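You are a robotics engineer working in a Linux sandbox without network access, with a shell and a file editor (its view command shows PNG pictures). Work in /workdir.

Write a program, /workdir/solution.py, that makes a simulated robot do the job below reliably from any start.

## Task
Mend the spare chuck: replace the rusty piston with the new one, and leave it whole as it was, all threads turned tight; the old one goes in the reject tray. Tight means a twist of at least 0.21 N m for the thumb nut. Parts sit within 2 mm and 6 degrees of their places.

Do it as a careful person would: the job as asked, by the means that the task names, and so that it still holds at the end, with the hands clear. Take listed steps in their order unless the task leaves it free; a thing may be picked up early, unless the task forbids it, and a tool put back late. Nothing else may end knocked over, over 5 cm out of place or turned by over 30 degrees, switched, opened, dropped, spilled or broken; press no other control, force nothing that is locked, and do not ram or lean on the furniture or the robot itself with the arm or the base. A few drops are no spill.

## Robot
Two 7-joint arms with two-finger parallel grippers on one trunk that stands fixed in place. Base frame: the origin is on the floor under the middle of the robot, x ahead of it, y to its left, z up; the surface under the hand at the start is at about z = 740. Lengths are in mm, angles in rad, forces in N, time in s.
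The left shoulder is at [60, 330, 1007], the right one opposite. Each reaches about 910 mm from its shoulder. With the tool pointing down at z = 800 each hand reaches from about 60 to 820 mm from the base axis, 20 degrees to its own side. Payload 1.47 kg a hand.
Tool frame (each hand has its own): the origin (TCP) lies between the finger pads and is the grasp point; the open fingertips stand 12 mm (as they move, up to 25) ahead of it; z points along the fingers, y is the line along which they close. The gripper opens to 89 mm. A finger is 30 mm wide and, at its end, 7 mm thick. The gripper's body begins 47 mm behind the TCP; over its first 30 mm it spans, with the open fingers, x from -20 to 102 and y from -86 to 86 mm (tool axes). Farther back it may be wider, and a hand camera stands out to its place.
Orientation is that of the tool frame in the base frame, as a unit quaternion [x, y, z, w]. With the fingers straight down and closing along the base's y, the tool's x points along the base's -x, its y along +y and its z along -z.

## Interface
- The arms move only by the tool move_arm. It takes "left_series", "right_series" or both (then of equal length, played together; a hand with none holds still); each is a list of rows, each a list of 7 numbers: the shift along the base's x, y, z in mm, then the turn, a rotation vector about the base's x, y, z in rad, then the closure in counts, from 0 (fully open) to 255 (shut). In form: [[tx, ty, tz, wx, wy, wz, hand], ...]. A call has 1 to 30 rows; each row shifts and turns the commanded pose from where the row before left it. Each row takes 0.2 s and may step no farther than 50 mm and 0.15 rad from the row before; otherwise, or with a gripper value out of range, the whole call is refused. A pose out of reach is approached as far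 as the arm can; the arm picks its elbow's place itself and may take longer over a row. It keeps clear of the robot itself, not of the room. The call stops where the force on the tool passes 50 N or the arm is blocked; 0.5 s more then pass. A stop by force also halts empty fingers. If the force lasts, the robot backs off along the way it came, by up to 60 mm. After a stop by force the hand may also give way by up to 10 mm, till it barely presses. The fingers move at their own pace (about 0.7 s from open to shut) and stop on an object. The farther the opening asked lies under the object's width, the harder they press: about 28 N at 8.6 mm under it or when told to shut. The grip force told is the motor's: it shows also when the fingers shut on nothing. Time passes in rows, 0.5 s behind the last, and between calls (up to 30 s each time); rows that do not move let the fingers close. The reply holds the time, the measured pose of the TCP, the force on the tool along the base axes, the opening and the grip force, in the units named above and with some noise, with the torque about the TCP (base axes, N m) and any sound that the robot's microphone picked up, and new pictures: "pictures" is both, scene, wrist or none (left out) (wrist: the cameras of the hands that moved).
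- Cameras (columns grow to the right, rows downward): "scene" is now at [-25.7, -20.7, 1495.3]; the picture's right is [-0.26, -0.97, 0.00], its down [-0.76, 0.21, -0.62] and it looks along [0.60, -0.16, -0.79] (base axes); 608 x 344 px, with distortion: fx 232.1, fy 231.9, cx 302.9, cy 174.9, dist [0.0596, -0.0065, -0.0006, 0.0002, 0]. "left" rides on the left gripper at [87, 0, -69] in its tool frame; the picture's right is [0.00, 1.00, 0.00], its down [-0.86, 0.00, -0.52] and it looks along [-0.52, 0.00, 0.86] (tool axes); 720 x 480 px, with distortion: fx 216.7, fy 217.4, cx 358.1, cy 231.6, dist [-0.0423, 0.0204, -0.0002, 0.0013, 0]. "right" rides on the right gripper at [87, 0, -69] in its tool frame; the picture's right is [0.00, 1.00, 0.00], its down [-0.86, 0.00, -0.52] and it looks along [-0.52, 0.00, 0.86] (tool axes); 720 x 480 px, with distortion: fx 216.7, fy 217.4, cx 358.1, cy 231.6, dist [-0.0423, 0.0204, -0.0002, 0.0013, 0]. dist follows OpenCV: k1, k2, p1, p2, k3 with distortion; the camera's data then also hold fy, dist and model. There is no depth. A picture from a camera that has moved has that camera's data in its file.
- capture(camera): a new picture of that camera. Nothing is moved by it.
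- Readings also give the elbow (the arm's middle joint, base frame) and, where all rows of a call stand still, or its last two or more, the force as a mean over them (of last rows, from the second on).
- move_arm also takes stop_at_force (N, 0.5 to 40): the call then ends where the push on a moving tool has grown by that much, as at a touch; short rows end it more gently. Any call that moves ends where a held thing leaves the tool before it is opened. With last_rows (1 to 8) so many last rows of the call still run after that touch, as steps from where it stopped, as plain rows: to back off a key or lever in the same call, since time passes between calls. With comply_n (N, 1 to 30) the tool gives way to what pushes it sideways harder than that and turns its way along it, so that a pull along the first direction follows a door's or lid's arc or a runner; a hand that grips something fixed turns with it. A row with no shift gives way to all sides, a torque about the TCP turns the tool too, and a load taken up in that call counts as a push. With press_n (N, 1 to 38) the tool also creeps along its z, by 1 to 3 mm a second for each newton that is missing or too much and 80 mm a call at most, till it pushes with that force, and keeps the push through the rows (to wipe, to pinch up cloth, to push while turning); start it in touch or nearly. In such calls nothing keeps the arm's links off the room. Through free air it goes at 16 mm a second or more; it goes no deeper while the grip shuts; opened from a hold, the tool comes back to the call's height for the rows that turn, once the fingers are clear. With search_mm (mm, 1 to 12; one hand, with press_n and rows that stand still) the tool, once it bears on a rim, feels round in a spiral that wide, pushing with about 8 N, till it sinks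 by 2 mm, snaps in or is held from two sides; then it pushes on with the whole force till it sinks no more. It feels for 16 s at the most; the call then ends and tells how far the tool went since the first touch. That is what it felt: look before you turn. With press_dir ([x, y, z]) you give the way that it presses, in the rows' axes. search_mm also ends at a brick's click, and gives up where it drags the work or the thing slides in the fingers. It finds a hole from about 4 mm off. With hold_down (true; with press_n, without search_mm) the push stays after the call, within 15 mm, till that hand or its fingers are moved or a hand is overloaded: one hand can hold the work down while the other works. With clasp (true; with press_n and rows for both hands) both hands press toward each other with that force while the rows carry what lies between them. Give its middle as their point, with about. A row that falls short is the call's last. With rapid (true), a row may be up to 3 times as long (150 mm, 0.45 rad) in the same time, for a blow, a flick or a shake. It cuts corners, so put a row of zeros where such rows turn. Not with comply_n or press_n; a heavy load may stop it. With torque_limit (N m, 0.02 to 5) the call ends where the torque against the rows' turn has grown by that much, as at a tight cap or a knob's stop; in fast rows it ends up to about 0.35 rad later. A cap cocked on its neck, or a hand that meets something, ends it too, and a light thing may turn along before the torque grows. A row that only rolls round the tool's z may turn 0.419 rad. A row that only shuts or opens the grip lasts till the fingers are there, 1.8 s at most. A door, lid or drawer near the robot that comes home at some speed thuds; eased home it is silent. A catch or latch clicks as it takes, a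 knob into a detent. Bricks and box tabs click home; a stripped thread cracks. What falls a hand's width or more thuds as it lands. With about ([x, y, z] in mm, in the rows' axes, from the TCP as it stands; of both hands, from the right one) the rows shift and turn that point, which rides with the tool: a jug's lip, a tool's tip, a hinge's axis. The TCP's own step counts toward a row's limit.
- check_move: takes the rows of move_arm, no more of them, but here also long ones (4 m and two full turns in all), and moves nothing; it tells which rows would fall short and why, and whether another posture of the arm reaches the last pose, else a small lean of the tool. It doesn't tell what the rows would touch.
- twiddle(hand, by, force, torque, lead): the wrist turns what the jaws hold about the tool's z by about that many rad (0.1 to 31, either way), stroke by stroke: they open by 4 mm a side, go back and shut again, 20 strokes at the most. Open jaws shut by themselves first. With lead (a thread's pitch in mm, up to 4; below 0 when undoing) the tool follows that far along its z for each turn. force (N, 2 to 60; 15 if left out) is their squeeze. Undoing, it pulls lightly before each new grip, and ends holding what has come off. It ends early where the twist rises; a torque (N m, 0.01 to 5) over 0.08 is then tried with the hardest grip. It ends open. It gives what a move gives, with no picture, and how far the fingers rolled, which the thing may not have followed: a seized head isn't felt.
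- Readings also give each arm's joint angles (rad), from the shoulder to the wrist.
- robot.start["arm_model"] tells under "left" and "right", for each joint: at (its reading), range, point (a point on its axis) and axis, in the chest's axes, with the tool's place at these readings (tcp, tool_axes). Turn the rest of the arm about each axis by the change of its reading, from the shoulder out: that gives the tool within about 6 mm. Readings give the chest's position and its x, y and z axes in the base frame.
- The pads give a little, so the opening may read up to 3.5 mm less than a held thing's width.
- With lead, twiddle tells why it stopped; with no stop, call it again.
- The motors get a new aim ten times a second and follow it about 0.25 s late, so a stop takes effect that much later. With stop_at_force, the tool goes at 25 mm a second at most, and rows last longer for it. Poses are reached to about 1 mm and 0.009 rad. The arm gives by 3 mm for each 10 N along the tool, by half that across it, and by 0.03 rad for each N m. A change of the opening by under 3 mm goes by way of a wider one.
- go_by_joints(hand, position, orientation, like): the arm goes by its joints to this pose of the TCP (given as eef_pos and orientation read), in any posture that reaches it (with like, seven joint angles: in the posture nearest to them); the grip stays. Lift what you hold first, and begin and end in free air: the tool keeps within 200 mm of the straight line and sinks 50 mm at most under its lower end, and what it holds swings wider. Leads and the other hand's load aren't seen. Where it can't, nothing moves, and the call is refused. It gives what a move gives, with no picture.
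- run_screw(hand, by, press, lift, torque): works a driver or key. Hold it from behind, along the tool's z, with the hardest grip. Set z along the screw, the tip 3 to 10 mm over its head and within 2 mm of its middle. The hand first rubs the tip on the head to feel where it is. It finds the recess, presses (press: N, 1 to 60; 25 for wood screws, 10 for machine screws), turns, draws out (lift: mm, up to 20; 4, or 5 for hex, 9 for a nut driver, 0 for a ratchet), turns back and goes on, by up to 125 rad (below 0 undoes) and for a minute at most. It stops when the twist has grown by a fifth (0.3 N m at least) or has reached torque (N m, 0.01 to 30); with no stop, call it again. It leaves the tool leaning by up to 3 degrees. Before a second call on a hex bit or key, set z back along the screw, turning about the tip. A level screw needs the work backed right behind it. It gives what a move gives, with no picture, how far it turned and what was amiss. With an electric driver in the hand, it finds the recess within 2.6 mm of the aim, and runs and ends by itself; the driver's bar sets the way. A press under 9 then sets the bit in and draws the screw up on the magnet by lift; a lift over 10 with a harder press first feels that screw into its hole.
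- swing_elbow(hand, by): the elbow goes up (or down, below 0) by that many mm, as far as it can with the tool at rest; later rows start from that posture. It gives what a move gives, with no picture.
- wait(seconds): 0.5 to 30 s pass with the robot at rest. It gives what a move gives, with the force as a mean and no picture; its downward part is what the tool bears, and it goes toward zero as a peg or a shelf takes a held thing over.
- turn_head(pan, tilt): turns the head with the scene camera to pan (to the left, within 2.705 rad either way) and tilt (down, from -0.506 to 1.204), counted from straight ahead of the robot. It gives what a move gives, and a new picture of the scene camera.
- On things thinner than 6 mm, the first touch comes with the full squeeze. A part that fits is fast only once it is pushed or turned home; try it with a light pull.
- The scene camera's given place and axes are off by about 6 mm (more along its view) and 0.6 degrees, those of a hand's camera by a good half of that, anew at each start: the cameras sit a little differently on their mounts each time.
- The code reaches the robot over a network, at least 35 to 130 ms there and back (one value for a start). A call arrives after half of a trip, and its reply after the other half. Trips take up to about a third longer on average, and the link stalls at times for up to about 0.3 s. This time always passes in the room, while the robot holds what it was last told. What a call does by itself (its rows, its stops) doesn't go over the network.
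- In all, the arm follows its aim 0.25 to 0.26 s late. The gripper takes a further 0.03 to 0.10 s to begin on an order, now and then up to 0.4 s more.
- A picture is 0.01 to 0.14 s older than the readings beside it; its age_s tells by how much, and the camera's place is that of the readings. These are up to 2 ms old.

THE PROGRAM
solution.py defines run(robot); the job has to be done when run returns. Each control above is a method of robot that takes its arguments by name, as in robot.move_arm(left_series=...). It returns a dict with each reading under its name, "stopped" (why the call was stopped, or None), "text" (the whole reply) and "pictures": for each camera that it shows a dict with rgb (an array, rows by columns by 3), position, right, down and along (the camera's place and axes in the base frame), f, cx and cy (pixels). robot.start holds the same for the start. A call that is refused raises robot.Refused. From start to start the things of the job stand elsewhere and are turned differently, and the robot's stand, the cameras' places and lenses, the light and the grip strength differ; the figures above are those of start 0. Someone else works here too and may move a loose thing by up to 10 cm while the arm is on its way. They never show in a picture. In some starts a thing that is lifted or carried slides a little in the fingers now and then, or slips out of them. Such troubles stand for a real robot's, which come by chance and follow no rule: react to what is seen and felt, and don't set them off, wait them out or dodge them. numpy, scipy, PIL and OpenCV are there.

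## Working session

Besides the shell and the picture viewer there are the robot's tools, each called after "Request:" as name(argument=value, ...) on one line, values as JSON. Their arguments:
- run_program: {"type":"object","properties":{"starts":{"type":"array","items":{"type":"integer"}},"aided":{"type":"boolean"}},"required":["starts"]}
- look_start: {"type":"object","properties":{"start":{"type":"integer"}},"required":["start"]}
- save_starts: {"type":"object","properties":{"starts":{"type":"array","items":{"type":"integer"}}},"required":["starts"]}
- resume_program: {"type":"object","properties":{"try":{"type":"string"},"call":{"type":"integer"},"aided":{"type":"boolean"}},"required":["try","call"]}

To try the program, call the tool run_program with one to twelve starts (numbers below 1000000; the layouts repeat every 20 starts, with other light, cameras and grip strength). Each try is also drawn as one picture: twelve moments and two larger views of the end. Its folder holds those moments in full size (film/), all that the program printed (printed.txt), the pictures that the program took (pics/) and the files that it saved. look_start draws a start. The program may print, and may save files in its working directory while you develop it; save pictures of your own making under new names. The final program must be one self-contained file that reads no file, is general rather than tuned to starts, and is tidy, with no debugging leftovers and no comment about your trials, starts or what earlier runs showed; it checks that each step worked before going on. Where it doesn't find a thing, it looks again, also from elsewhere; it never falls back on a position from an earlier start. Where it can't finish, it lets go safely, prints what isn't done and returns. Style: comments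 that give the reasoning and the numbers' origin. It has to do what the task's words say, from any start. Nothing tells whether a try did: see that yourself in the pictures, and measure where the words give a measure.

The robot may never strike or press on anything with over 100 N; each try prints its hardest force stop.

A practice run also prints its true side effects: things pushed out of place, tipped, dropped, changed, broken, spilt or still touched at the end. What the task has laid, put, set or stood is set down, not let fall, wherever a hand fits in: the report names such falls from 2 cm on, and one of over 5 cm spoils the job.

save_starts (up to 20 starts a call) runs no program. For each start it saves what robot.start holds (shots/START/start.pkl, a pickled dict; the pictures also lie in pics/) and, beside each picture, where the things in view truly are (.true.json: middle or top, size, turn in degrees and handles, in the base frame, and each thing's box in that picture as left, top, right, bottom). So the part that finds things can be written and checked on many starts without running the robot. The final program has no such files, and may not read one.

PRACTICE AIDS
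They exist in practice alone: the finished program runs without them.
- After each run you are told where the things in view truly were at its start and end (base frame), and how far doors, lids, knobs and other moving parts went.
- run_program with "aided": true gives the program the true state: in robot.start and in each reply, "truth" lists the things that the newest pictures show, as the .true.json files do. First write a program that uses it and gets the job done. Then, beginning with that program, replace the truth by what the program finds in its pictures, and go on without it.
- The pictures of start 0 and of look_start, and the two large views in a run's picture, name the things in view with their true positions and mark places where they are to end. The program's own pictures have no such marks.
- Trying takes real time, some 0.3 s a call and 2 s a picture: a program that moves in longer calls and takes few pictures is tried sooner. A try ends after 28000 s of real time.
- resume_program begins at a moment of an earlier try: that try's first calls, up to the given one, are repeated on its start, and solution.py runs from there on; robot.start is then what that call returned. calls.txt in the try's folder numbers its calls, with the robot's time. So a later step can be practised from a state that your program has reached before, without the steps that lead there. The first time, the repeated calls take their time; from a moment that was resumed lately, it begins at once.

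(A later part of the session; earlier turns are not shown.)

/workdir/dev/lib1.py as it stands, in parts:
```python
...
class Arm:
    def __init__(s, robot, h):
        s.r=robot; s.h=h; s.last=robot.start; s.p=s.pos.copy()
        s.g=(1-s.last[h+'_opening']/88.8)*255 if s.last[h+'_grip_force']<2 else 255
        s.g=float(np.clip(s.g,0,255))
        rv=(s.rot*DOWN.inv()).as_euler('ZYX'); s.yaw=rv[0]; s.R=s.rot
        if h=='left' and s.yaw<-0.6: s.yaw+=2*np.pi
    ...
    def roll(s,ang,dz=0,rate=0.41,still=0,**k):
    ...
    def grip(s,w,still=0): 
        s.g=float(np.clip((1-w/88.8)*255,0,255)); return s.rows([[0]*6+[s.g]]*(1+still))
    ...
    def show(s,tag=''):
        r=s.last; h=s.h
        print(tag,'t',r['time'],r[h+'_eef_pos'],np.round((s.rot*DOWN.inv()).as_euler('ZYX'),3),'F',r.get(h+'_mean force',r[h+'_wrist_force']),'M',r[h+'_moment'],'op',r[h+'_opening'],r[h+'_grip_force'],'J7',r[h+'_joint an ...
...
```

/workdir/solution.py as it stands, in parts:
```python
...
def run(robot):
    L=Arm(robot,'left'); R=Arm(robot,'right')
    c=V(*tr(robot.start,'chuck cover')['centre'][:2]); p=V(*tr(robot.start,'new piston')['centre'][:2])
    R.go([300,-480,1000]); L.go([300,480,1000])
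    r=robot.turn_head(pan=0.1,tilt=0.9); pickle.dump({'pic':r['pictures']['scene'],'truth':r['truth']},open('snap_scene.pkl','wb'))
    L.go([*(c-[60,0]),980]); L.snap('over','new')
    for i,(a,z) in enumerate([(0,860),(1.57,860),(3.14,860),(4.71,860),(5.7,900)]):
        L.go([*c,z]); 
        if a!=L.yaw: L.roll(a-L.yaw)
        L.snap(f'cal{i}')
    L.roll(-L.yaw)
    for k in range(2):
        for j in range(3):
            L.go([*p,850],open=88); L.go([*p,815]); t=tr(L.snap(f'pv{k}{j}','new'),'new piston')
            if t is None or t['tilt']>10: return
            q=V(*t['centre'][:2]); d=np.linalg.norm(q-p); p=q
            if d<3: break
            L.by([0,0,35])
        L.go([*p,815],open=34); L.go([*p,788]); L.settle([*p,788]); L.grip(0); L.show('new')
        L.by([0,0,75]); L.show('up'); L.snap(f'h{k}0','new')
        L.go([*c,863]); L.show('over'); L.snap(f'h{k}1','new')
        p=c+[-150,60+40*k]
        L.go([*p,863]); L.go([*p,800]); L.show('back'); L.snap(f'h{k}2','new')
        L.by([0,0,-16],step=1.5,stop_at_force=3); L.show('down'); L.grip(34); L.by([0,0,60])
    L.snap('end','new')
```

```bash
cd /workdir
cat > dev/v0.py <<'E'
import numpy as np, cv2, pickle, glob
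from scipy.spatial.transform import Rotation as Rot
from scipy.optimize import least_squares
class View:
    def __init__(s,pic,mount=np.zeros(6)):
        s.pic=pic; s.rgb=pic['rgb']; s.set(mount)
        s.img=np.log(cv2.GaussianBlur(pic['rgb'].astype(np.float32),(0,0),0.6)+25)
    def set(s,m):
        A=np.array([s.pic[k] for k in('right','down','along')],float).T
        s.R=A@Rot.from_rotvec(m[3:]).as_matrix(); s.p=s.pic['position']+A@m[:3]
    def project(s,X):
        c=(X-s.p)@s.R; x=c[...,0]/c[...,2]; y=c[...,1]/c[...,2]; k1,k2,p1,p2,k3=s.pic['dist']; r=x*x+y*y; f=1+r*(k1+r*(k2+r*k3))
        return np.stack([(x*f+2*p1*x*y+p2*(r+2*x*x))*s.pic['f']+s.pic['cx'],(y*f+p1*(r+2*y*y)+2*p2*x*y)*s.pic['fy']+s.pic['cy']],-1)
def circ(r,z,cx=0,cy=0,n=48):
    a=np.arange(n)*2*np.pi/n; return np.c_[cx+r*np.cos(a),cy+r*np.sin(a),np.full(n,z)]
def rect(hx,hy,z):
    P=[]
    for s in(-1,1):
        t=np.linspace(-1,1,30); P+=[np.c_[t*0+s*hx,t*hy,t*0+z],np.c_[t[::2]*hx,t[::2]*0+s*hy,t[::2]*0+z]]
    return np.vstack(P)
def draw(v,P,box,sc):
    x0,y0,x1,y1=box; a=cv2.resize(v.rgb[y0:y1,x0:x1],None,fx=sc,fy=sc,interpolation=cv2.INTER_CUBIC)
    a=(255*(a/255.)**0.7).astype(np.uint8)
    for u in v.project(P): cv2.circle(a,(int(round((u[0]-x0+.5)*sc-.5)),int(round((u[1]-y0+.5)*sc-.5))),1,(0,255,0),-1)
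    return a[::-1,::-1]
E
cat > dev/t1.py <<'E'
import sys; sys.path.insert(0,'dev')
from v0 import *
from PIL import Image
P=np.vstack([rect(27,80,50),circ(24,63),circ(8.5,63),circ(15,69,0,60),circ(15,69,0,-60),circ(4.5,69,0,60,16),rect(35,80,40),rect(45,100,8)])+[610,0,740]
ims=[draw(View(pickle.load(open(f'runs/{f}.pkl','rb'))['pic']),P,b,4) for f,b in [('003_start0/snap_c3',(140,260,580,410)),('003_start0/snap_c0',(140,150,580,300))]]
Image.fromarray(np.vstack(ims)).save('pics/a.png')
E
python3 dev/t1.py
```

```text
(no output)
```

View /workdir/pics/a.png

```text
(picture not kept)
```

```bash
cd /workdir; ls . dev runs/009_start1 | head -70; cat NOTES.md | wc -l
```

```text
.:
NOTES.md
dev
pics
runs
shots
solution.py
start0
tab.py

dev:
lib0.py
lib1.py
mont.py
t1.py
v0.py

runs/009_start1:
calls.txt
film
film.png
pics
printed.txt
snap_cal0.pkl
snap_cal1.pkl
snap_cal2.pkl
snap_cal3.pkl
snap_cal4.pkl
snap_end.pkl
snap_h00.pkl
snap_h01.pkl
snap_h02.pkl
snap_h10.pkl
snap_h11.pkl
snap_h12.pkl
snap_over.pkl
snap_pv00.pkl
snap_pv10.pkl
snap_pv11.pkl
snap_scene.pkl
solution.py
9
```

```bash
cd /workdir; mkdir -p dev/src; cat > dev/src/10_geometry.py <<'E'
import itertools
from collections import namedtuple

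import cv2
import numpy as np
from scipy.optimize import least_squares
from scipy.spatial.transform import Rotation

# ---------------------------------------------------------------------------
# Poses (4 x 4 matrices, mm)
# ---------------------------------------------------------------------------

UP = np.array([0.0, 0.0, 1.0])
inv = np.linalg.inv
norm = np.linalg.norm


def pose(shift=(0, 0, 0), turn=(0, 0, 0)):
    """The pose with this origin and this rotation vector."""
    matrix = np.eye(4)
    matrix[:3, :3] = cv2.Rodrigues(np.array(turn, float))[0]
    matrix[:3, 3] = shift
    return matrix


def spin(angle):
    return pose(turn=(0, 0, angle))


def raised(matrix, height):
    return pose((0, 0, height)) @ matrix


def carried(matrix, points):
    return np.asarray(points, float) @ matrix[:3, :3].T + matrix[:3, 3]


def turn_between(a, b):
    """The rotation vector, in base axes, that turns pose a into pose b."""
    return Rotation.from_matrix(b[:3, :3] @ a[:3, :3].T).as_rotvec()


def tilt_of(matrix):
    return np.arccos(np.clip(matrix[2, 2], -1, 1))


def wrapped(angle):
    return (angle + np.pi) % (2 * np.pi) - np.pi


# ---------------------------------------------------------------------------
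# Shapes: one description serves for seeing a thing and for keeping off it
# ---------------------------------------------------------------------------

class Round(namedtuple("Round", "r z0 z1 x y", defaults=(0, 0))):
    """An upright cylinder."""

    def beside(self, points):
        return np.hypot(points[..., 0] - self.x, points[..., 1] - self.y) - self.r

    def outline(self, pitch):
        a = np.linspace(0, 2 * np.pi, max(12, int(2 * np.pi * self.r / pitch)), endpoint=False)
        return (np.c_[self.x + self.r * np.cos(a), self.y + self.r * np.sin(a)],
                np.c_[-np.sin(a), np.cos(a)])

    def uprights(self, eye):
        """Where the lines of sight graze the side."""
        dx, dy = eye[0] - self.x, eye[1] - self.y
        if np.hypot(dx, dy) <= self.r:
            return []
        a = np.arctan2(dy, dx) + np.arccos(self.r / np.hypot(dx, dy)) * np.array([-1, 1])
        return np.c_[self.x + self.r * np.cos(a), self.y + self.r * np.sin(a)]


class Block(namedtuple("Block", "hx hy z0 z1 x y", defaults=(0, 0))):
    """An upright box, given by its half widths."""

    def beside(self, points):
        dx = abs(points[..., 0] - self.x) - self.hx
        dy = abs(points[..., 1] - self.y) - self.hy
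        return np.hypot(np.maximum(dx, 0), np.maximum(dy, 0)) + np.minimum(np.maximum(dx, dy), 0)

    def outline(self, pitch):
        corners = self.uprights(None)
        points, ways = [], []
        for a, b in zip(corners, np.roll(corners, -1, 0)):
            n = max(2, int(norm(b - a) / pitch))
            points.append(a + np.outer((np.arange(n) + 0.5) / n, b - a))
            ways.append(np.tile((b - a) / norm(b - a), (n, 1)))
        return np.vstack(points), np.vstack(ways)

    def uprights(self, eye):
        return np.array([(1, 1), (-1, 1), (-1, -1), (1, -1)]) * (self.hx, self.hy) + (self.x, self.y)


class Shape:
    """Solids less holes; the origin is the middle of the underside."""

    def __init__(self, solids, holes=(), pitch=2.0):
        self.solids, self.holes, self.pitch = list(solids), list(holes), pitch
        self.height = max(s.z1 for s in self.solids)
        points, ways = [], []
        for piece in self.solids + self.holes:
            xy, way = piece.outline(pitch)
            for z in (piece.z0, piece.z1):
                points.append(np.c_[xy, np.full(len(xy), z)])
                ways.append(np.c_[way, np.zeros(len(xy))])
        self.rims, self.rim_ways = np.vstack(points), np.vstack(ways)
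        self.radius = norm(self.rims[:, :2], axis=1).max()

    def distance(self, points):
        """Signed distance of points (in the shape's frame) from its surface."""
        def to(piece):
            side = piece.beside(points)
            over = np.maximum(piece.z0 - points[..., 2], points[..., 2] - piece.z1)
            return np.hypot(np.maximum(side, 0), np.maximum(over, 0)) + np.minimum(np.maximum(side, over), 0)
        distance = np.min([to(s) for s in self.solids], axis=0)
        for hole in self.holes:
            distance = np.maximum(distance, -to(hole._replace(z0=hole.z0 - 0.5, z1=hole.z1 + 0.5)))
        return distance

    def edges(self, eye):
        """Points on the edges that can be seen from the eye, and the edges' directions there."""
        points, ways = [self.rims], [self.rim_ways]
        for solid in self.solids:
            z = np.arange(solid.z0 + self.pitch / 2, solid.z1, self.pitch)
            for xy in solid.uprights(eye):
                points.append(np.c_[np.tile(xy, (len(z), 1)), z])
                ways.append(np.tile(UP, (len(z), 1)))
        points, ways = np.vstack(points), np.vstack(ways)
        seen = ~self.hides(points, eye)
        return points[seen], ways[seen]

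    def hides(self, points, eye):
        sight = (eye - points) / norm(eye - points, axis=1)[:, None]
        steps = np.geomspace(0.6, 90, 22)[:, None, None]
        return (self.distance(points + steps * sight) < -0.12).any(axis=0)


E
cat > dev/src/20_picture.py <<'E'
# ---------------------------------------------------------------------------
# Pictures and the fitting of shapes to them
# ---------------------------------------------------------------------------

FULLY_OPEN = 88.8


def tip_length(opening):
    """How far the fingertips stand ahead of the TCP (measured by touch on a flat surface)."""
    return np.interp(opening, [0, 16, 30, 40, 54, 68, FULLY_OPEN], [24.5, 25.5, 24.9, 24.2, 22.2, 19.2, 12.4])


def hand_blocks(opening):
    """The hand in its tool frame: pads, finger backs, knuckles, links, and last the body."""
    tip, half = tip_length(opening), opening / 2
    blocks = []
    for side in (-1, 1):
        for hx, inner, outer, z0, z1 in [(15, half, half + 7.5, tip - 45, tip),
                                         (13, half + 4, half + 14, tip - 50, tip - 18),
                                         (16, half + 4, half + 27, tip - 66, tip - 40),
                                         (19, half + 10, max(half + 42, 72), tip - 95, tip - 58)]:
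            blocks.append(Block(hx, (outer - inner) / 2, z0, z1, 0, side * (inner + outer) / 2))
    return blocks


class Picture:
    """A picture with its lens and the camera's pose, corrected by the mount's error if known."""

    def __init__(self, data, mount=np.eye(4), opening=None):
        self.rgb = np.asarray(data["rgb"])
        self.focal = np.array([data["f"], data.get("fy", data["f"])], float)
        self.centre = np.array([data["cx"], data["cy"]], float)
        self.dist = np.array(data.get("dist", np.zeros(5)), float)
        self.given = pose(data["position"])
        self.given[:3, :3] = np.array([data["right"], data["down"], data["along"]], float).T
        self.camera = self.given @ mount
        # On a log scale an edge is as strong in the shade as in the light.
        self.log = np.log(cv2.GaussianBlur(self.rgb.astype(np.float32), (0, 0), 0.7) + 25)
        self.clear = np.ones(self.rgb.shape[:2], np.uint8)
        if opening is not None:
            self._mask_hand(inv(CAMERA_ON_TOOL @ mount), opening)

    def _mask_hand(self, to_camera, opening):
        for block in hand_blocks(opening):
            corners = [(x, y, z) for x, y in block.uprights(None) for z in (block.z0, block.z1)]
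            hull = cv2.convexHull(self.pixels(carried(to_camera, corners)).astype(np.int32))
            cv2.fillConvexPoly(self.clear, hull, 0)
        # The gripper's body fills the picture's foot.
        self.clear[int(self.pixels(carried(to_camera, [(38, 0, -47)]))[0, 1]):] = 0
        self.clear = cv2.erode(self.clear, np.ones((5, 5), np.uint8), borderValue=0)

    def pixels(self, points):
        """Pixels of points given in the camera's frame."""
        xy = np.clip(points[..., :2] / np.maximum(points[..., 2:], 1.0), -2.5, 2.5)
        x, y = xy[..., 0], xy[..., 1]
        k1, k2, p1, p2, k3 = self.dist
        r = x * x + y * y
        grow = 1 + r * (k1 + r * (k2 + r * k3))
        bent = np.stack([x * grow + 2 * p1 * x * y + p2 * (r + 2 * x * x),
                         y * grow + p1 * (r + 2 * y * y) + 2 * p2 * x * y], -1)
        return bent * self.focal + self.centre

    def project(self, points):
        return self.pixels(carried(inv(self.camera), points))

    def on_plane(self, pixels, z):
        """The points at height z that these pixels show."""
        lens = np.array([[self.focal[0], 0, self.centre[0]], [0, self.focal[1], self.centre[1]], [0, 0, 1]])
        xy = cv2.undistortPoints(np.array(pixels, float).reshape(-1, 1, 2), lens, self.dist)[:, 0]
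        rays = np.c_[xy, np.ones(len(xy))] @ self.camera[:3, :3].T
        eye = self.camera[:3, 3]
        return eye + rays * ((z - eye[2]) / np.minimum(rays[:, 2], -1e-3))[:, None]

    @staticmethod
    def sample(image, pixels, how=cv2.INTER_LINEAR):
        pixels = pixels.astype(np.float32)
        grid = pixels if pixels.ndim == 3 else pixels[None]
        return cv2.remap(image, grid, None, how).reshape(pixels.shape[:-1] + image.shape[2:])

    def shows(self, pixels):
        return self.sample(self.clear, pixels, cv2.INTER_NEAREST) > 0

    def match_edges(self, shape, to_camera, reach, behind=None):
        """Looks across each visible edge of the shape, within reach pixels, for an edge of the picture."""
        points, ways = shape.edges(inv(to_camera)[:3, 3])
        at = self.pixels(carried(to_camera, points))
        along = self.pixels(carried(to_camera, points + ways)) - at
        length = norm(along, axis=1)
        keep = self.shows(at) & (length > 0.05)
        if behind is not None:
            to_other = inv(behind[1]) @ self.camera
            keep &= ~behind[0].hides(carried(to_other @ to_camera, points), to_other[:3, 3])
        if keep.sum() < 12:
            return None
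        points, at, along, length = points[keep], at[keep], along[keep] / length[keep, None], length[keep]
        across = along[:, ::-1] * (1, -1)
        offsets = np.arange(-reach - 1.5, reach + 1.6, 0.5)
        lines = at[:, None] + offsets[:, None] * across[:, None]
        left, middle, right = (self.sample(self.log, lines + k * along[:, None]) for k in (-1, 0, 1))
        profile = (left + middle + right) / 3
        # Only the part of a change that runs across the edge counts, so that crossing edges don't.
        step = norm(profile[:, 4:] - profile[:, :-4], axis=2)
        step = np.maximum(step - norm(right - left, axis=2)[:, 2:-2], 0) * self.shows(lines[:, 2:-2])
        offsets = offsets[3:-3]
        before, here, after = step[:, :-2], step[:, 1:-1], step[:, 2:]
        merit = np.sqrt(np.minimum(here, 0.5)) * (here >= before) * (here > after) * np.exp(-(offsets / reach) ** 2)
        best = np.arange(len(at)), merit.argmax(axis=1)
        bend = np.minimum(before[best] - 2 * here[best] + after[best], -1e-6)
        offset = offsets[best[1]] + np.clip(0.25 * (before[best] - after[best]) / bend, -0.25, 0.25)
        # Grain makes steps of up to 0.03; from 0.12 on an edge is beyond doubt.
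        sure = np.clip((here[best] - 0.03) / 0.09, 0, 1) * (merit[best] > 0)
        return Match(points, at + offset[:, None] * across, across, offset, sure, length / length.mean())


Match = namedtuple("Match", "points found across offset sure length")
CAMERA_ON_TOOL = pose((87, 0, -69), (0, -np.arcsin(0.518), 0)) @ spin(np.pi / 2)


def fit_edges(shape, pictures, to_camera, start, spread, reaches=(7, 5, 3, 2, 1.5), behind=None):
    """Finds the numbers x for which the shape, put at to_camera(x, picture), lies on the pictures' edges.

    spread tells how far each number is likely to be from its start. Gives x and the share of the
    shape's visible edges that the pictures bear out.
    """
    start, spread = np.array(start, float), np.array(spread, float)
    x = start.copy()
    for reach in (*reaches, None):
        matches = [(p, p.match_edges(shape, to_camera(x, p), reach or 1.5, behind)) for p in pictures]
        matches = [(p, m) for p, m in matches if m is not None]
        if not matches:
            return x, 0.0
        offset, sure, length = (np.concatenate([m[i] for _, m in matches]) for i in (3, 4, 5))
        if reach is None:
            return x, float(np.average(sure * np.exp(-(offset / 1.0) ** 2), weights=length))

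        def misses(x):
            return np.concatenate([((p.pixels(carried(to_camera(x, p), m.points)) - m.found) * m.across).sum(axis=1)
                                   for p, m in matches])
        miss = misses(x)
        slopes = np.stack([(misses(x + d) - miss) * 100 for d in np.diag(spread) / 100], 1)
        move = np.zeros(len(x))
        for _ in range(4):
            weight = sure * length / (1 + ((miss + slopes @ move) / (0.3 * reach)) ** 2) ** 2
            move = -np.linalg.solve(slopes.T * weight @ slopes + np.eye(len(x)),
                                    slopes.T @ (weight * miss) + (x - start) / spread)
        x = x + move * spread


E
cat > dev/t2.py <<'E'
import sys,pickle,glob,time
exec(open('dev/src/10_geometry.py').read()+open('dev/src/20_picture.py').read())
from PIL import Image
np.set_printoptions(precision=2,suppress=True,linewidth=160)
def load(f,mount=np.eye(4),h='left'):
    d=pickle.load(open(f,'rb')); P=Picture(d['pic'],mount,d['state'][h+'_opening'] if 'state' in d else None); P.d=d
    T=d['truth'] if isinstance(d['truth'],list) else d['truth']['things']; P.T={t['name']:t for t in T if 'centre' in t}; return P
def draw(P,shape,T,sc=3,box=None,pad=15):
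    tc=inv(P.camera)@T; pts,_=shape.edges(inv(tc)[:3,3]); px=P.pixels(carried(tc,pts))
    if box is None: box=[*np.maximum(px.min(0)-pad,0).astype(int),*(px.max(0)+pad).astype(int)]
    x0,y0,x1,y1=box; a=(255*(P.rgb/255.)**0.7).astype(np.uint8); a=np.where((cv2.Canny(P.clear*255,50,50)>0)[...,None],np.uint8([255,0,255]),a)
    a=cv2.resize(a[y0:y1,x0:x1],None,fx=sc,fy=sc,interpolation=cv2.INTER_CUBIC)
    for u in px: cv2.circle(a,(int(round((u[0]-x0+.5)*sc-.5)),int(round((u[1]-y0+.5)*sc-.5))),1,(0,255,0),-1)
    return np.ascontiguousarray(a[::-1,::-1])
def sheet(ims,cols,out='pics/a.png'):
    h=max(a.shape[0] for a in ims); w=max(a.shape[1] for a in ims); M=np.zeros((h*((len(ims)+cols-1)//cols),w*cols,3),np.uint8)
    for i,a in enumerate(ims): M[i//cols*h:i//cols*h+a.shape[0],i%cols*w:i%cols*w+a.shape[1]]=a
    Image.fromarray(M).save(out)
def whole(bx=45,by=100,bz=10,hx=35,hy=80,br=24,bt=62.5,nr=15,nt=69.2,nh=57,nc=9,hr=9,nb=4.3,ct=50):
    return Shape([Block(bx,by,0,bz),Block(hx,hy,bz,40),Block(27,80,40,ct),Round(br,ct,bt)]+[s for y in(-60,60) for s in (Round(nc,ct,nh,0,y),Round(nr,nh,nt,0,y))],
      [Round(hr,40,bt)]+[Round(nb,50,nt,0,y) for y in(-60,60)],pitch=3)
def red(P):
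    a=P.rgb.astype(np.float32); return (a[...,0]>1.5*a[...,1]+10)&(a[...,0]>1.5*a[...,2]+10)
def calib(pics,W,C0):
    Ts=[]
    for P in pics:
        v,u=np.nonzero(red(P)); X=P.on_plane(np.c_[u,v],790)[:,:2]; X=X[(abs(X-C0[:2,3])<[50,100]).all(1)]
        c=cv2.minAreaRect(X.astype(np.float32))[0]
        x,sc=fit_edges(W,[P],lambda x,p:inv(p.given)@pose(x[:3],x[3:]),[*c,740,0,0,0],[5,5,5,.01,.01,.02],reaches=(9,7,5,3,2,1.5))
        Ts.append(inv(P.given)@pose(x[:3],x[3:]))
    tc=lambda x,p: inv(p.given@pose(x[:3],x[3:6]))@pose(x[6:9],(0,0,x[9]))
    pts=W.rims[::15]
    r=least_squares(lambda x:np.r_[np.concatenate([(P.pixels(carried(tc(x,P),pts))-P.pixels(carried(T,pts))).ravel() for P,T in zip(pics,Ts)]),(x[8]-740)*100],np.r_[np.zeros(6),C0[:3,3],0])
    return fit_edges(W,pics,tc,r.x,[3,3,3,.01,.01,.01,3,3,.001,.02],reaches=(3,2,1.5,1.5))
if __name__=='__main__':
    W=whole(); M={}; ims=[]
    for s in (1,2,3,4,5,6,7,8,9,11,13,14):
        pics=[load(f'runs/009_start{s}/snap_cal{i}.pkl') for i in range(5)]
        C0=pose([*pics[0].T['chuck cover']['centre'][:2],740]); t=time.time()
        x,sc=calib(pics,W,C0); M[s]=x
        print(s,x[:3],np.degrees(x[3:6]),x[6:9]-C0[:3,3],round(np.degrees(x[9]),2),round(sc,2),round(time.time()-t,1))
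        if s in(1,8):
            for i in(0,1): ims.append(draw(load(f'runs/009_start{s}/snap_cal{i}.pkl',pose(x[:3],x[3:6])),W,C0,2.5,(180,90,540,420)))
    pickle.dump(M,open('dev/mounts.pkl','wb')); sheet(ims,2)
E
python3 dev/t2.py
```

```text
1 [0.96 2.34 2.31] [ 0.36  0.01 -0.26] [0.36 0.4  0.  ] -0.07 0.6 0.7
2 [13.74 -1.55 -1.85] [-0.02 -3.9   6.37] [-0.86  0.1   0.  ] -7.82 0.62 0.7
3 [-4.48  1.78  4.6 ] [-0.21  0.71 -0.42] [-0.02 -0.64  0.  ] 0.87 0.59 0.7
4 [12.12 -2.88 -5.13] [ 0.06 -3.27  5.72] [0.55 0.38 0.  ] -6.44 0.6 0.7
5 [14.48  1.93  3.4 ] [ 0.35 -5.02  8.04] [ 0.53 -0.13 -0.  ] -9.89 0.49 0.7
6 [10.37  0.24 -3.48] [-0.49 -3.04  4.76] [-0.16  0.23  0.  ] -5.82 0.57 0.6
7 [10.41 -2.19  2.66] [-0.3  -3.39  5.12] [-0.44 -0.74 -0.  ] -6.33 0.5 0.7
8 [ 8.22 -0.31  0.24] [-0.13 -4.14  6.55] [0.46 0.78 0.  ] -7.33 0.59 0.7
9 [-24.54   3.12   3.54] [ -0.29   7.93 -12.55] [-0.02 -0.49  0.  ] 14.6 0.57 0.7
11 [49.06 13.42  2.13] [  0.16 -17.3   28.17] [ 0.45 -0.97 -0.  ] -33.21 0.49 0.8
13 [36.56  4.82 -0.33] [ -0.12 -12.2   21.06] [-1.1  -0.05 -0.  ] -24.66 0.58 0.7
14 [13.3   0.38 -1.27] [-0.39 -4.94  8.61] [-0.29 -0.48  0.  ] -9.66 0.59 0.7
```

View /workdir/pics/a.png

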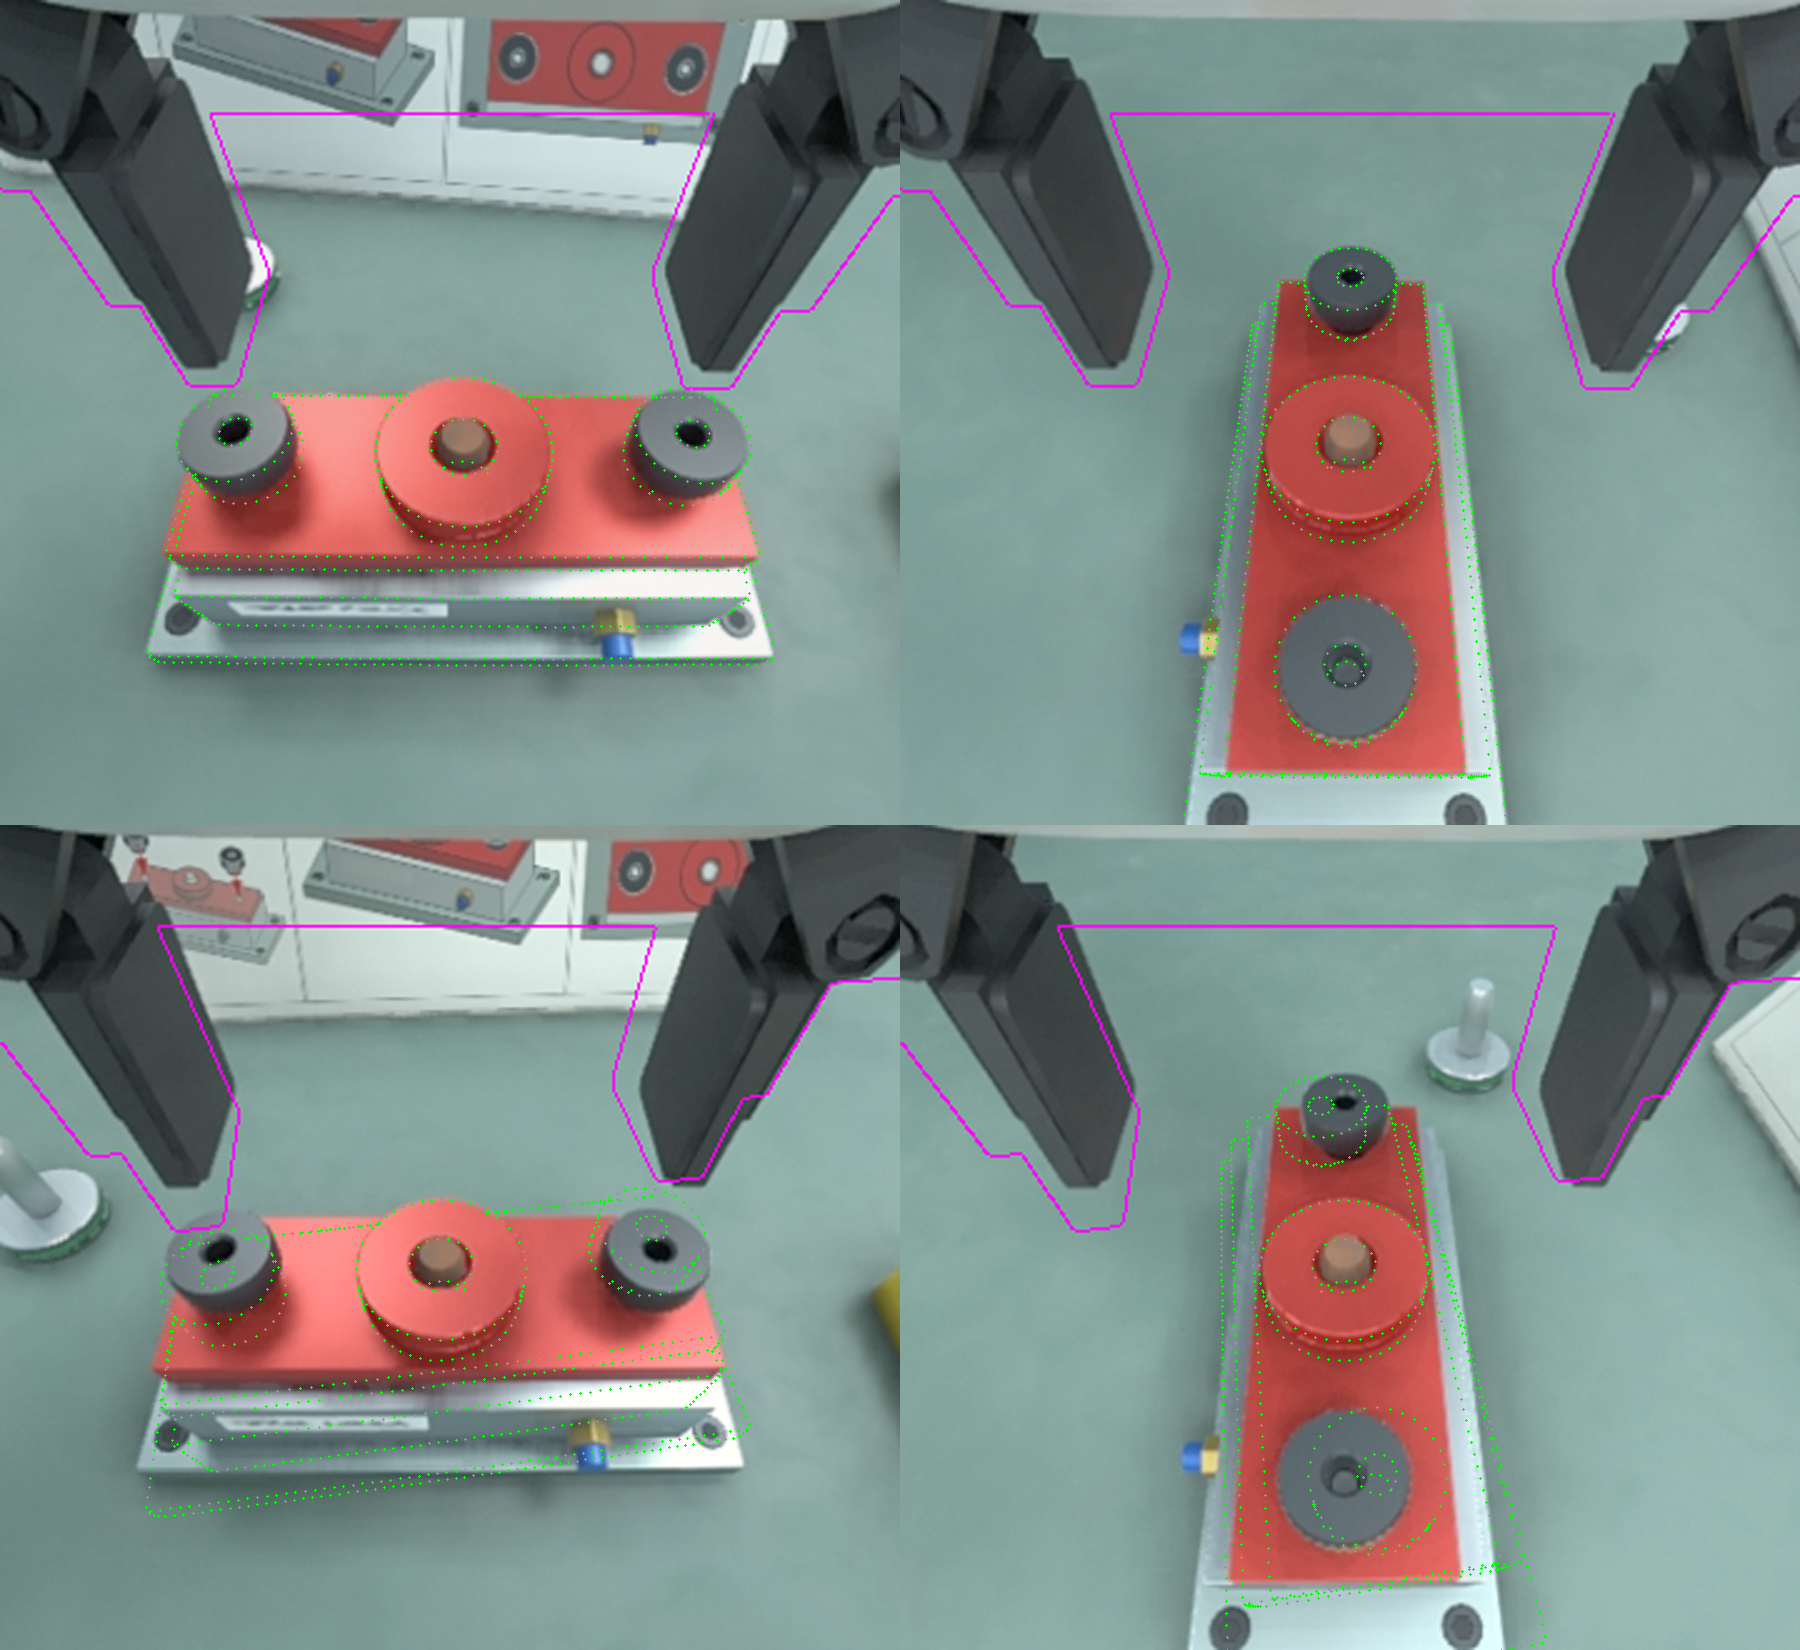

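```bash
cd /workdir; sed -i 's/(x\[8\]-740)\*100\]/(x[8]-740)*100,x[9]*1e5]/; s/3,3,.001,.02\],reaches/3,3,.001,.00001],reaches/' dev/t2.py; sed -i 's/\[(38, 0, -47)\]/[(45, 0, -52)]/' dev/src/20_picture.py
cat > dev/t3.py <<'E'
exec(open('dev/t2.py').read().split("if __name__")[0])
import inspect
dims={k:v.default for k,v in inspect.signature(whole).parameters.items()}
S=(1,2,4,7,8,9,11,13)
D={s:[load(f'runs/009_start{s}/snap_cal{i}.pkl') for i in range(5)] for s in S}
C={s:pose([*D[s][0].T['chuck cover']['centre'][:2],740]) for s in S}
tc=lambda x,p: inv(p.given@pose(x[:3],x[3:6]))@pose(x[6:9],(0,0,x[9]))
for it in range(3):
    W=whole(**dims); X={s:calib(D[s],W,C[s]) for s in S}
    print(it,np.mean([X[s][1] for s in S]),{k:round(v,2) for k,v in dims.items()})
    if it==2: break
    for k in dims:
        ds=np.array([-1.5,-1,-.6,-.3,0,.3,.6,1,1.5])*(1 if it==0 else .5); sc=[]
        for d in ds:
            W=whole(**{**dims,k:dims[k]+d}); sc.append(np.mean([fit_edges(W,D[s][:4],tc,X[s][0],np.ones(10),reaches=())[1] for s in S[:5]]))
        dims[k]+=float(ds[np.argmax(sc)])
for s in S:
    x=X[s][0]; print(s,x[:3],np.degrees(x[3:6]),x[6:8]-C[s][:2,3],round(X[s][1],2))
    print('    ',*[fit_edges(W,[P],lambda y,p:tc(x,p)@pose(y[:3],(0,0,y[3]/57.3)),np.zeros(4),[2,2,2,1],reaches=(3,2,1.5))[0].round(1) for P in D[s]])
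E
python3 dev/t3.py
```

```text
0 0.5693740374250399 {'bx': 45, 'by': 100, 'bz': 10, 'hx': 35, 'hy': 80, 'br': 24, 'bt': 62.5, 'nr': 15, 'nt': 69.2, 'nh': 57, 'nc': 9, 'hr': 9, 'nb': 4.3, 'ct': 50}
1 0.6077360422745381 {'bx': 45.0, 'by': 100.0, 'bz': 9.4, 'hx': 35.0, 'hy': 80.0, 'br': 23.7, 'bt': 62.8, 'nr': 14.4, 'nt': 69.5, 'nh': 58.5, 'nc': 8.4, 'hr': 9.0, 'nb': 4.0, 'ct': 49.7}
2 0.6196244519360153 {'bx': 45.15, 'by': 100.0, 'bz': 9.25, 'hx': 35.15, 'hy': 80.0, 'br': 23.55, 'bt': 62.8, 'nr': 14.4, 'nt': 69.35, 'nh': 59.25, 'nc': 8.4, 'hr': 9.0, 'nb': 3.7, 'ct': 49.7}
1 [1.26 2.32 2.58] [ 0.4  -0.07 -0.34] [0.27 0.38] 0.67
     [-0.  -0.   0.1 -0. ] [ 0.1  0.  -0.4 -0.1] [-0.  -0.3  0.  -0. ] [-0.1  0.  -0.3 -0. ] [0.1 0.1 0.1 0.1]
2 [ 1.94 -2.24 -2.21] [ 0.09  0.   -0.38] [-0.79 -0.03] 0.68
     [-0.1  0.3 -0.  -0. ] [ 0.1  0.1 -0.5  0. ] [ 0.1 -0.   0.3 -0. ] [ 0.1 -0.   0.1  0. ] [ 0.1 -0.1  0.2  0.1]
4 [ 2.24 -3.73 -5.28] [ 0.1  -0.09  0.16] [0.77 0.26] 0.63
     [-0.  -0.2  0.3 -0. ] [-0.2  0.1 -0.7 -0.2] [-0.  -0.2 -0.3 -0. ] [-0.4  0.  -0.4 -0. ] [0.  0.1 0.3 0.1]
7 [ 0.5  -1.93  2.  ] [-0.1  -0.11 -0.26] [-0.35 -0.62] 0.55
     [-0.2 -0.   0.8 -0.1] [-0.2 -0.1 -1.  -0.1] [-0.1  0.4 -0.5  0. ] [-0.8  0.  -0.3  0. ] [-0.1 -0.1  0.4  0.1]
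8 [-2.74 -0.18  0.4 ] [ 0.06 -0.43  0.24] [0.4  0.78] 0.65
     [-0.3 -0.6  0.6 -0.1] [-0.1  0.1 -0.4  0. ] [ 0.1 -0.   0.1 -0.1] [-0.1 -0.  -0.   0. ] [-0.1 -0.   0.6  0.1]
9 [-3.59  0.62  1.83] [-0.04  0.54 -0.08] [-0.01 -0.79] 0.61
     [-0.2 -0.4  0.8 -0. ] [-0.1 -0.1 -0.4  0.1] [-0.2  0.2  0.1 -0.1] [ 0.4  0.4 -0.4  0.3] [-0.5 -0.6  0.9  0.1]
11 [-0.48  1.81 -5.47] [ 0.36  0.12 -0.27] [ 0.28 -0.74] 0.54
     [-0.5  0.   0.8 -0. ] [-0.   0.1 -0.4 -0. ] [ 0.2 -0.1  0.2 -0.3] [-0.1 -0.1 -0.3  0.1] [ 0.1  0.4  0.9 -0.1]
13 [-1.21 -1.39 -4.18] [0.12 0.48 0.02] [-0.53  0.14] 0.63
     [-0.1 -0.   0.4 -0.1] [-0.  -0.  -0.6 -0. ] [-0.1 -0.2 -0.2  0. ] [-0.4 -0.  -0.5  0.1] [0.  0.  0.2 0.1]
```

```bash
cd /workdir; cat > dev/t4.py <<'E'
exec(open('dev/t2.py').read().split("if __name__")[0])
W=whole(bz=9.5,br=23.6,bt=62.8,nr=14.5,nt=69.3,nh=58.5,nc=8.4,nb=3.8,ct=49.8)
pics=[load(f'runs/003_start0/snap_{n}.pkl') for n in('c0','c1','c2','c3','p0')]
C0=pose([609.5,0,740])
x,sc=calib(pics[:3],W,C0)
x,sc=fit_edges(W,pics,lambda x,p:inv(p.given@pose(x[:3],x[3:6]))@C0,x[:6],[3,3,3,.01,.01,.01]); print(x,sc); M=pose(x[:3],x[3:6])
mm=pickle.load(open('dev/mounts.pkl','rb')); mm={0:x}
for s in (1,2,3,4,5,6,7,8,9,11,13,14):
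    pp=[load(f'runs/009_start{s}/snap_cal{i}.pkl') for i in range(5)]; mm[s]=calib(pp,W,pose([*pp[0].T['chuck cover']['centre'][:2],740]))[0]
pickle.dump(mm,open('dev/mounts.pkl','wb'))
L=lambda f:load(f'runs/00{f[0]}_start0/snap_{f[2:]}.pkl',M)
def tune(name,make,dims,obs):
    for it in range(3):
        S=make(**dims); fits=[]
        for P,T in obs:
            y,sc=fit_edges(S,[P],lambda y,p:inv(p.camera)@pose([*y,0])@T,[0,0],[3,3],reaches=(5,3,2,1.5)); fits.append((P,pose([*y,0])@T,sc,y))
        if it==2: break
        for k in dims:
            ds=np.array([0,-2.5,-1.5,-1,-.6,-.3,.3,.6,1,1.5,2.5])*(1 if it==0 else .4)
            sc=[np.mean([fit_edges(make(**{**dims,k:dims[k]+d}),[P],lambda y,p:inv(p.camera)@T,[0],[1],reaches=())[1] for P,T,_,_ in fits]) for d in ds]
            dims[k]+=float(ds[np.argmax(sc)])
    print(name,{k:round(v,1) for k,v in dims.items()},[(round(f[2],2),*f[3].round(1).tolist()) for f in fits])
    return [(P,S,T) for P,T,_,_ in fits]
o=[]
o+=tune('nut',lambda r,t,h,c,b:Shape([Round(c,0,h),Round(r,h,t)],[Round(b,0,t)]),dict(r=14.6,t=19.3,h=8.5,c=8.4,b=4),[(L('6_nutpark0'),pose([471,60,740])),(L('6_nutpark1'),pose([471,0,740])),(L('7_s2'),pose([471,60,740])),(L('3_c3'),pose([610,60,790])),(L('6_cov2'),pose([471,60,740]))])[:4:3]
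o+=tune('spring',lambda r,t,b:Shape([Round(r,0,t)],[Round(b,0,t)]),dict(r=16.5,t=22,b=8),[(L('7_s2'),pose([470,120,740])),(L('7_s1'),pose([609,0,814])),(L('7_s3'),pose([610,-1,811]))])[:2]
obs=[(L('3_p0'),pose([527,-99,740])),(L('7_n1'),pose([610,0,784])),(L('7_n0'),pose([527,-99,740]))]
for s in (1,2,4,5,7,8,9):
    P=load(f'runs/009_start{s}/snap_pv00.pkl',pose(mm[s][:3],mm[s][3:6])); obs.append((P,pose([*P.T['new piston']['centre'][:2],740])))
o+=tune('piston',lambda r,h,s,t,c,b:Shape([Round(r,b,h),Round(s,h,t-2),Round(c,t-2,t)]),dict(r=21.7,h=12,s=7,t=47,c=5.5,b=1),obs)[:4]
o2=tune('cover',lambda br,bt,hr,sr,ct:Shape([Block(27,80,0,ct),Round(br,ct,bt)],[Round(hr,0,bt),Round(sr,0,ct,0,60),Round(sr,0,ct,0,-60)],3),dict(br=23.6,bt=22.8,hr=9,sr=5,ct=10),[(L('6_cov3'),pose([610,0,815.6])),(L('6_cov4'),pose([560,220,740])),(L('6_cov0'),pose([610,0,780]))])[:1]
o2+=tune('body',lambda b,sr,st,bz:Shape([Block(45,100,0,bz),Block(35,80,bz,40),Round(sr,40,st,0,60),Round(sr,40,st,0,-60)],[Round(b,20,40)],3),dict(b=23,sr=4,st=58,bz=9.5),[(L('7_b0'),C0),(L('7_s0'),C0),(L('6_spr1'),C0),(L('7_n3'),C0)])[:1]
ims=[cv2.resize(draw(P,S,T,4,pad=10),(400,400)) for P,S,T in o]
sheet([np.hstack(ims[:4]),np.hstack(ims[4:]),np.hstack([cv2.resize(draw(P,S,T,3,pad=10),(800,400)) for P,S,T in o2])],1)
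E
python3 dev/t4.py
```

```text
[77.23  6.49  3.17  0.01 -0.02 -0.  ] 0.1436276055482006
nut {'r': 14.8, 't': 16.8, 'h': 10.0, 'c': 8.7, 'b': 6.1} [(0.0, 0.0, 0.0), (0.0, 0.0, 0.0), (0.16, -0.0, -0.2), (0.0, 0.0, 0.0), (0.12, 1.8, 0.1)]
spring {'r': 17.2, 't': 19.9, 'b': 7.8} [(0.15, -0.5, 0.6), (0.0, 0.0, 0.0), (0.0, 0.0, 0.0)]
piston {'r': 22.1, 'h': 12.2, 's': 6.6, 't': 48.0, 'c': 5.6, 'b': 1.7} [(0.08, 1.2, -0.9), (0.0, 0.0, 0.0), (0.0, 0.0, 0.0), (0.76, 0.5, -0.2), (0.78, -1.4, 0.3), (0.77, 0.3, -0.1), (0.69, 1.1, -1.3), (0.69, -1.7, -0.4), (0.68, -1.1, 1.1), (0.75, -0.4, -0.9)]
cover {'br': 23.4, 'bt': 22.1, 'hr': 6.1, 'sr': 3.8, 'ct': 9.9} [(0.04, -0.2, -1.5), (0.01, -1.1, -0.0), (0.16, 0.2, -0.7)]
body {'b': 19.5, 'sr': 4.3, 'st': 57.0, 'bz': 9.9} [(0.15, 0.6, -0.3), (0.24, 1.0, -0.5), (0.11, 1.7, -1.3), (0.17, 0.4, -0.6)]
```

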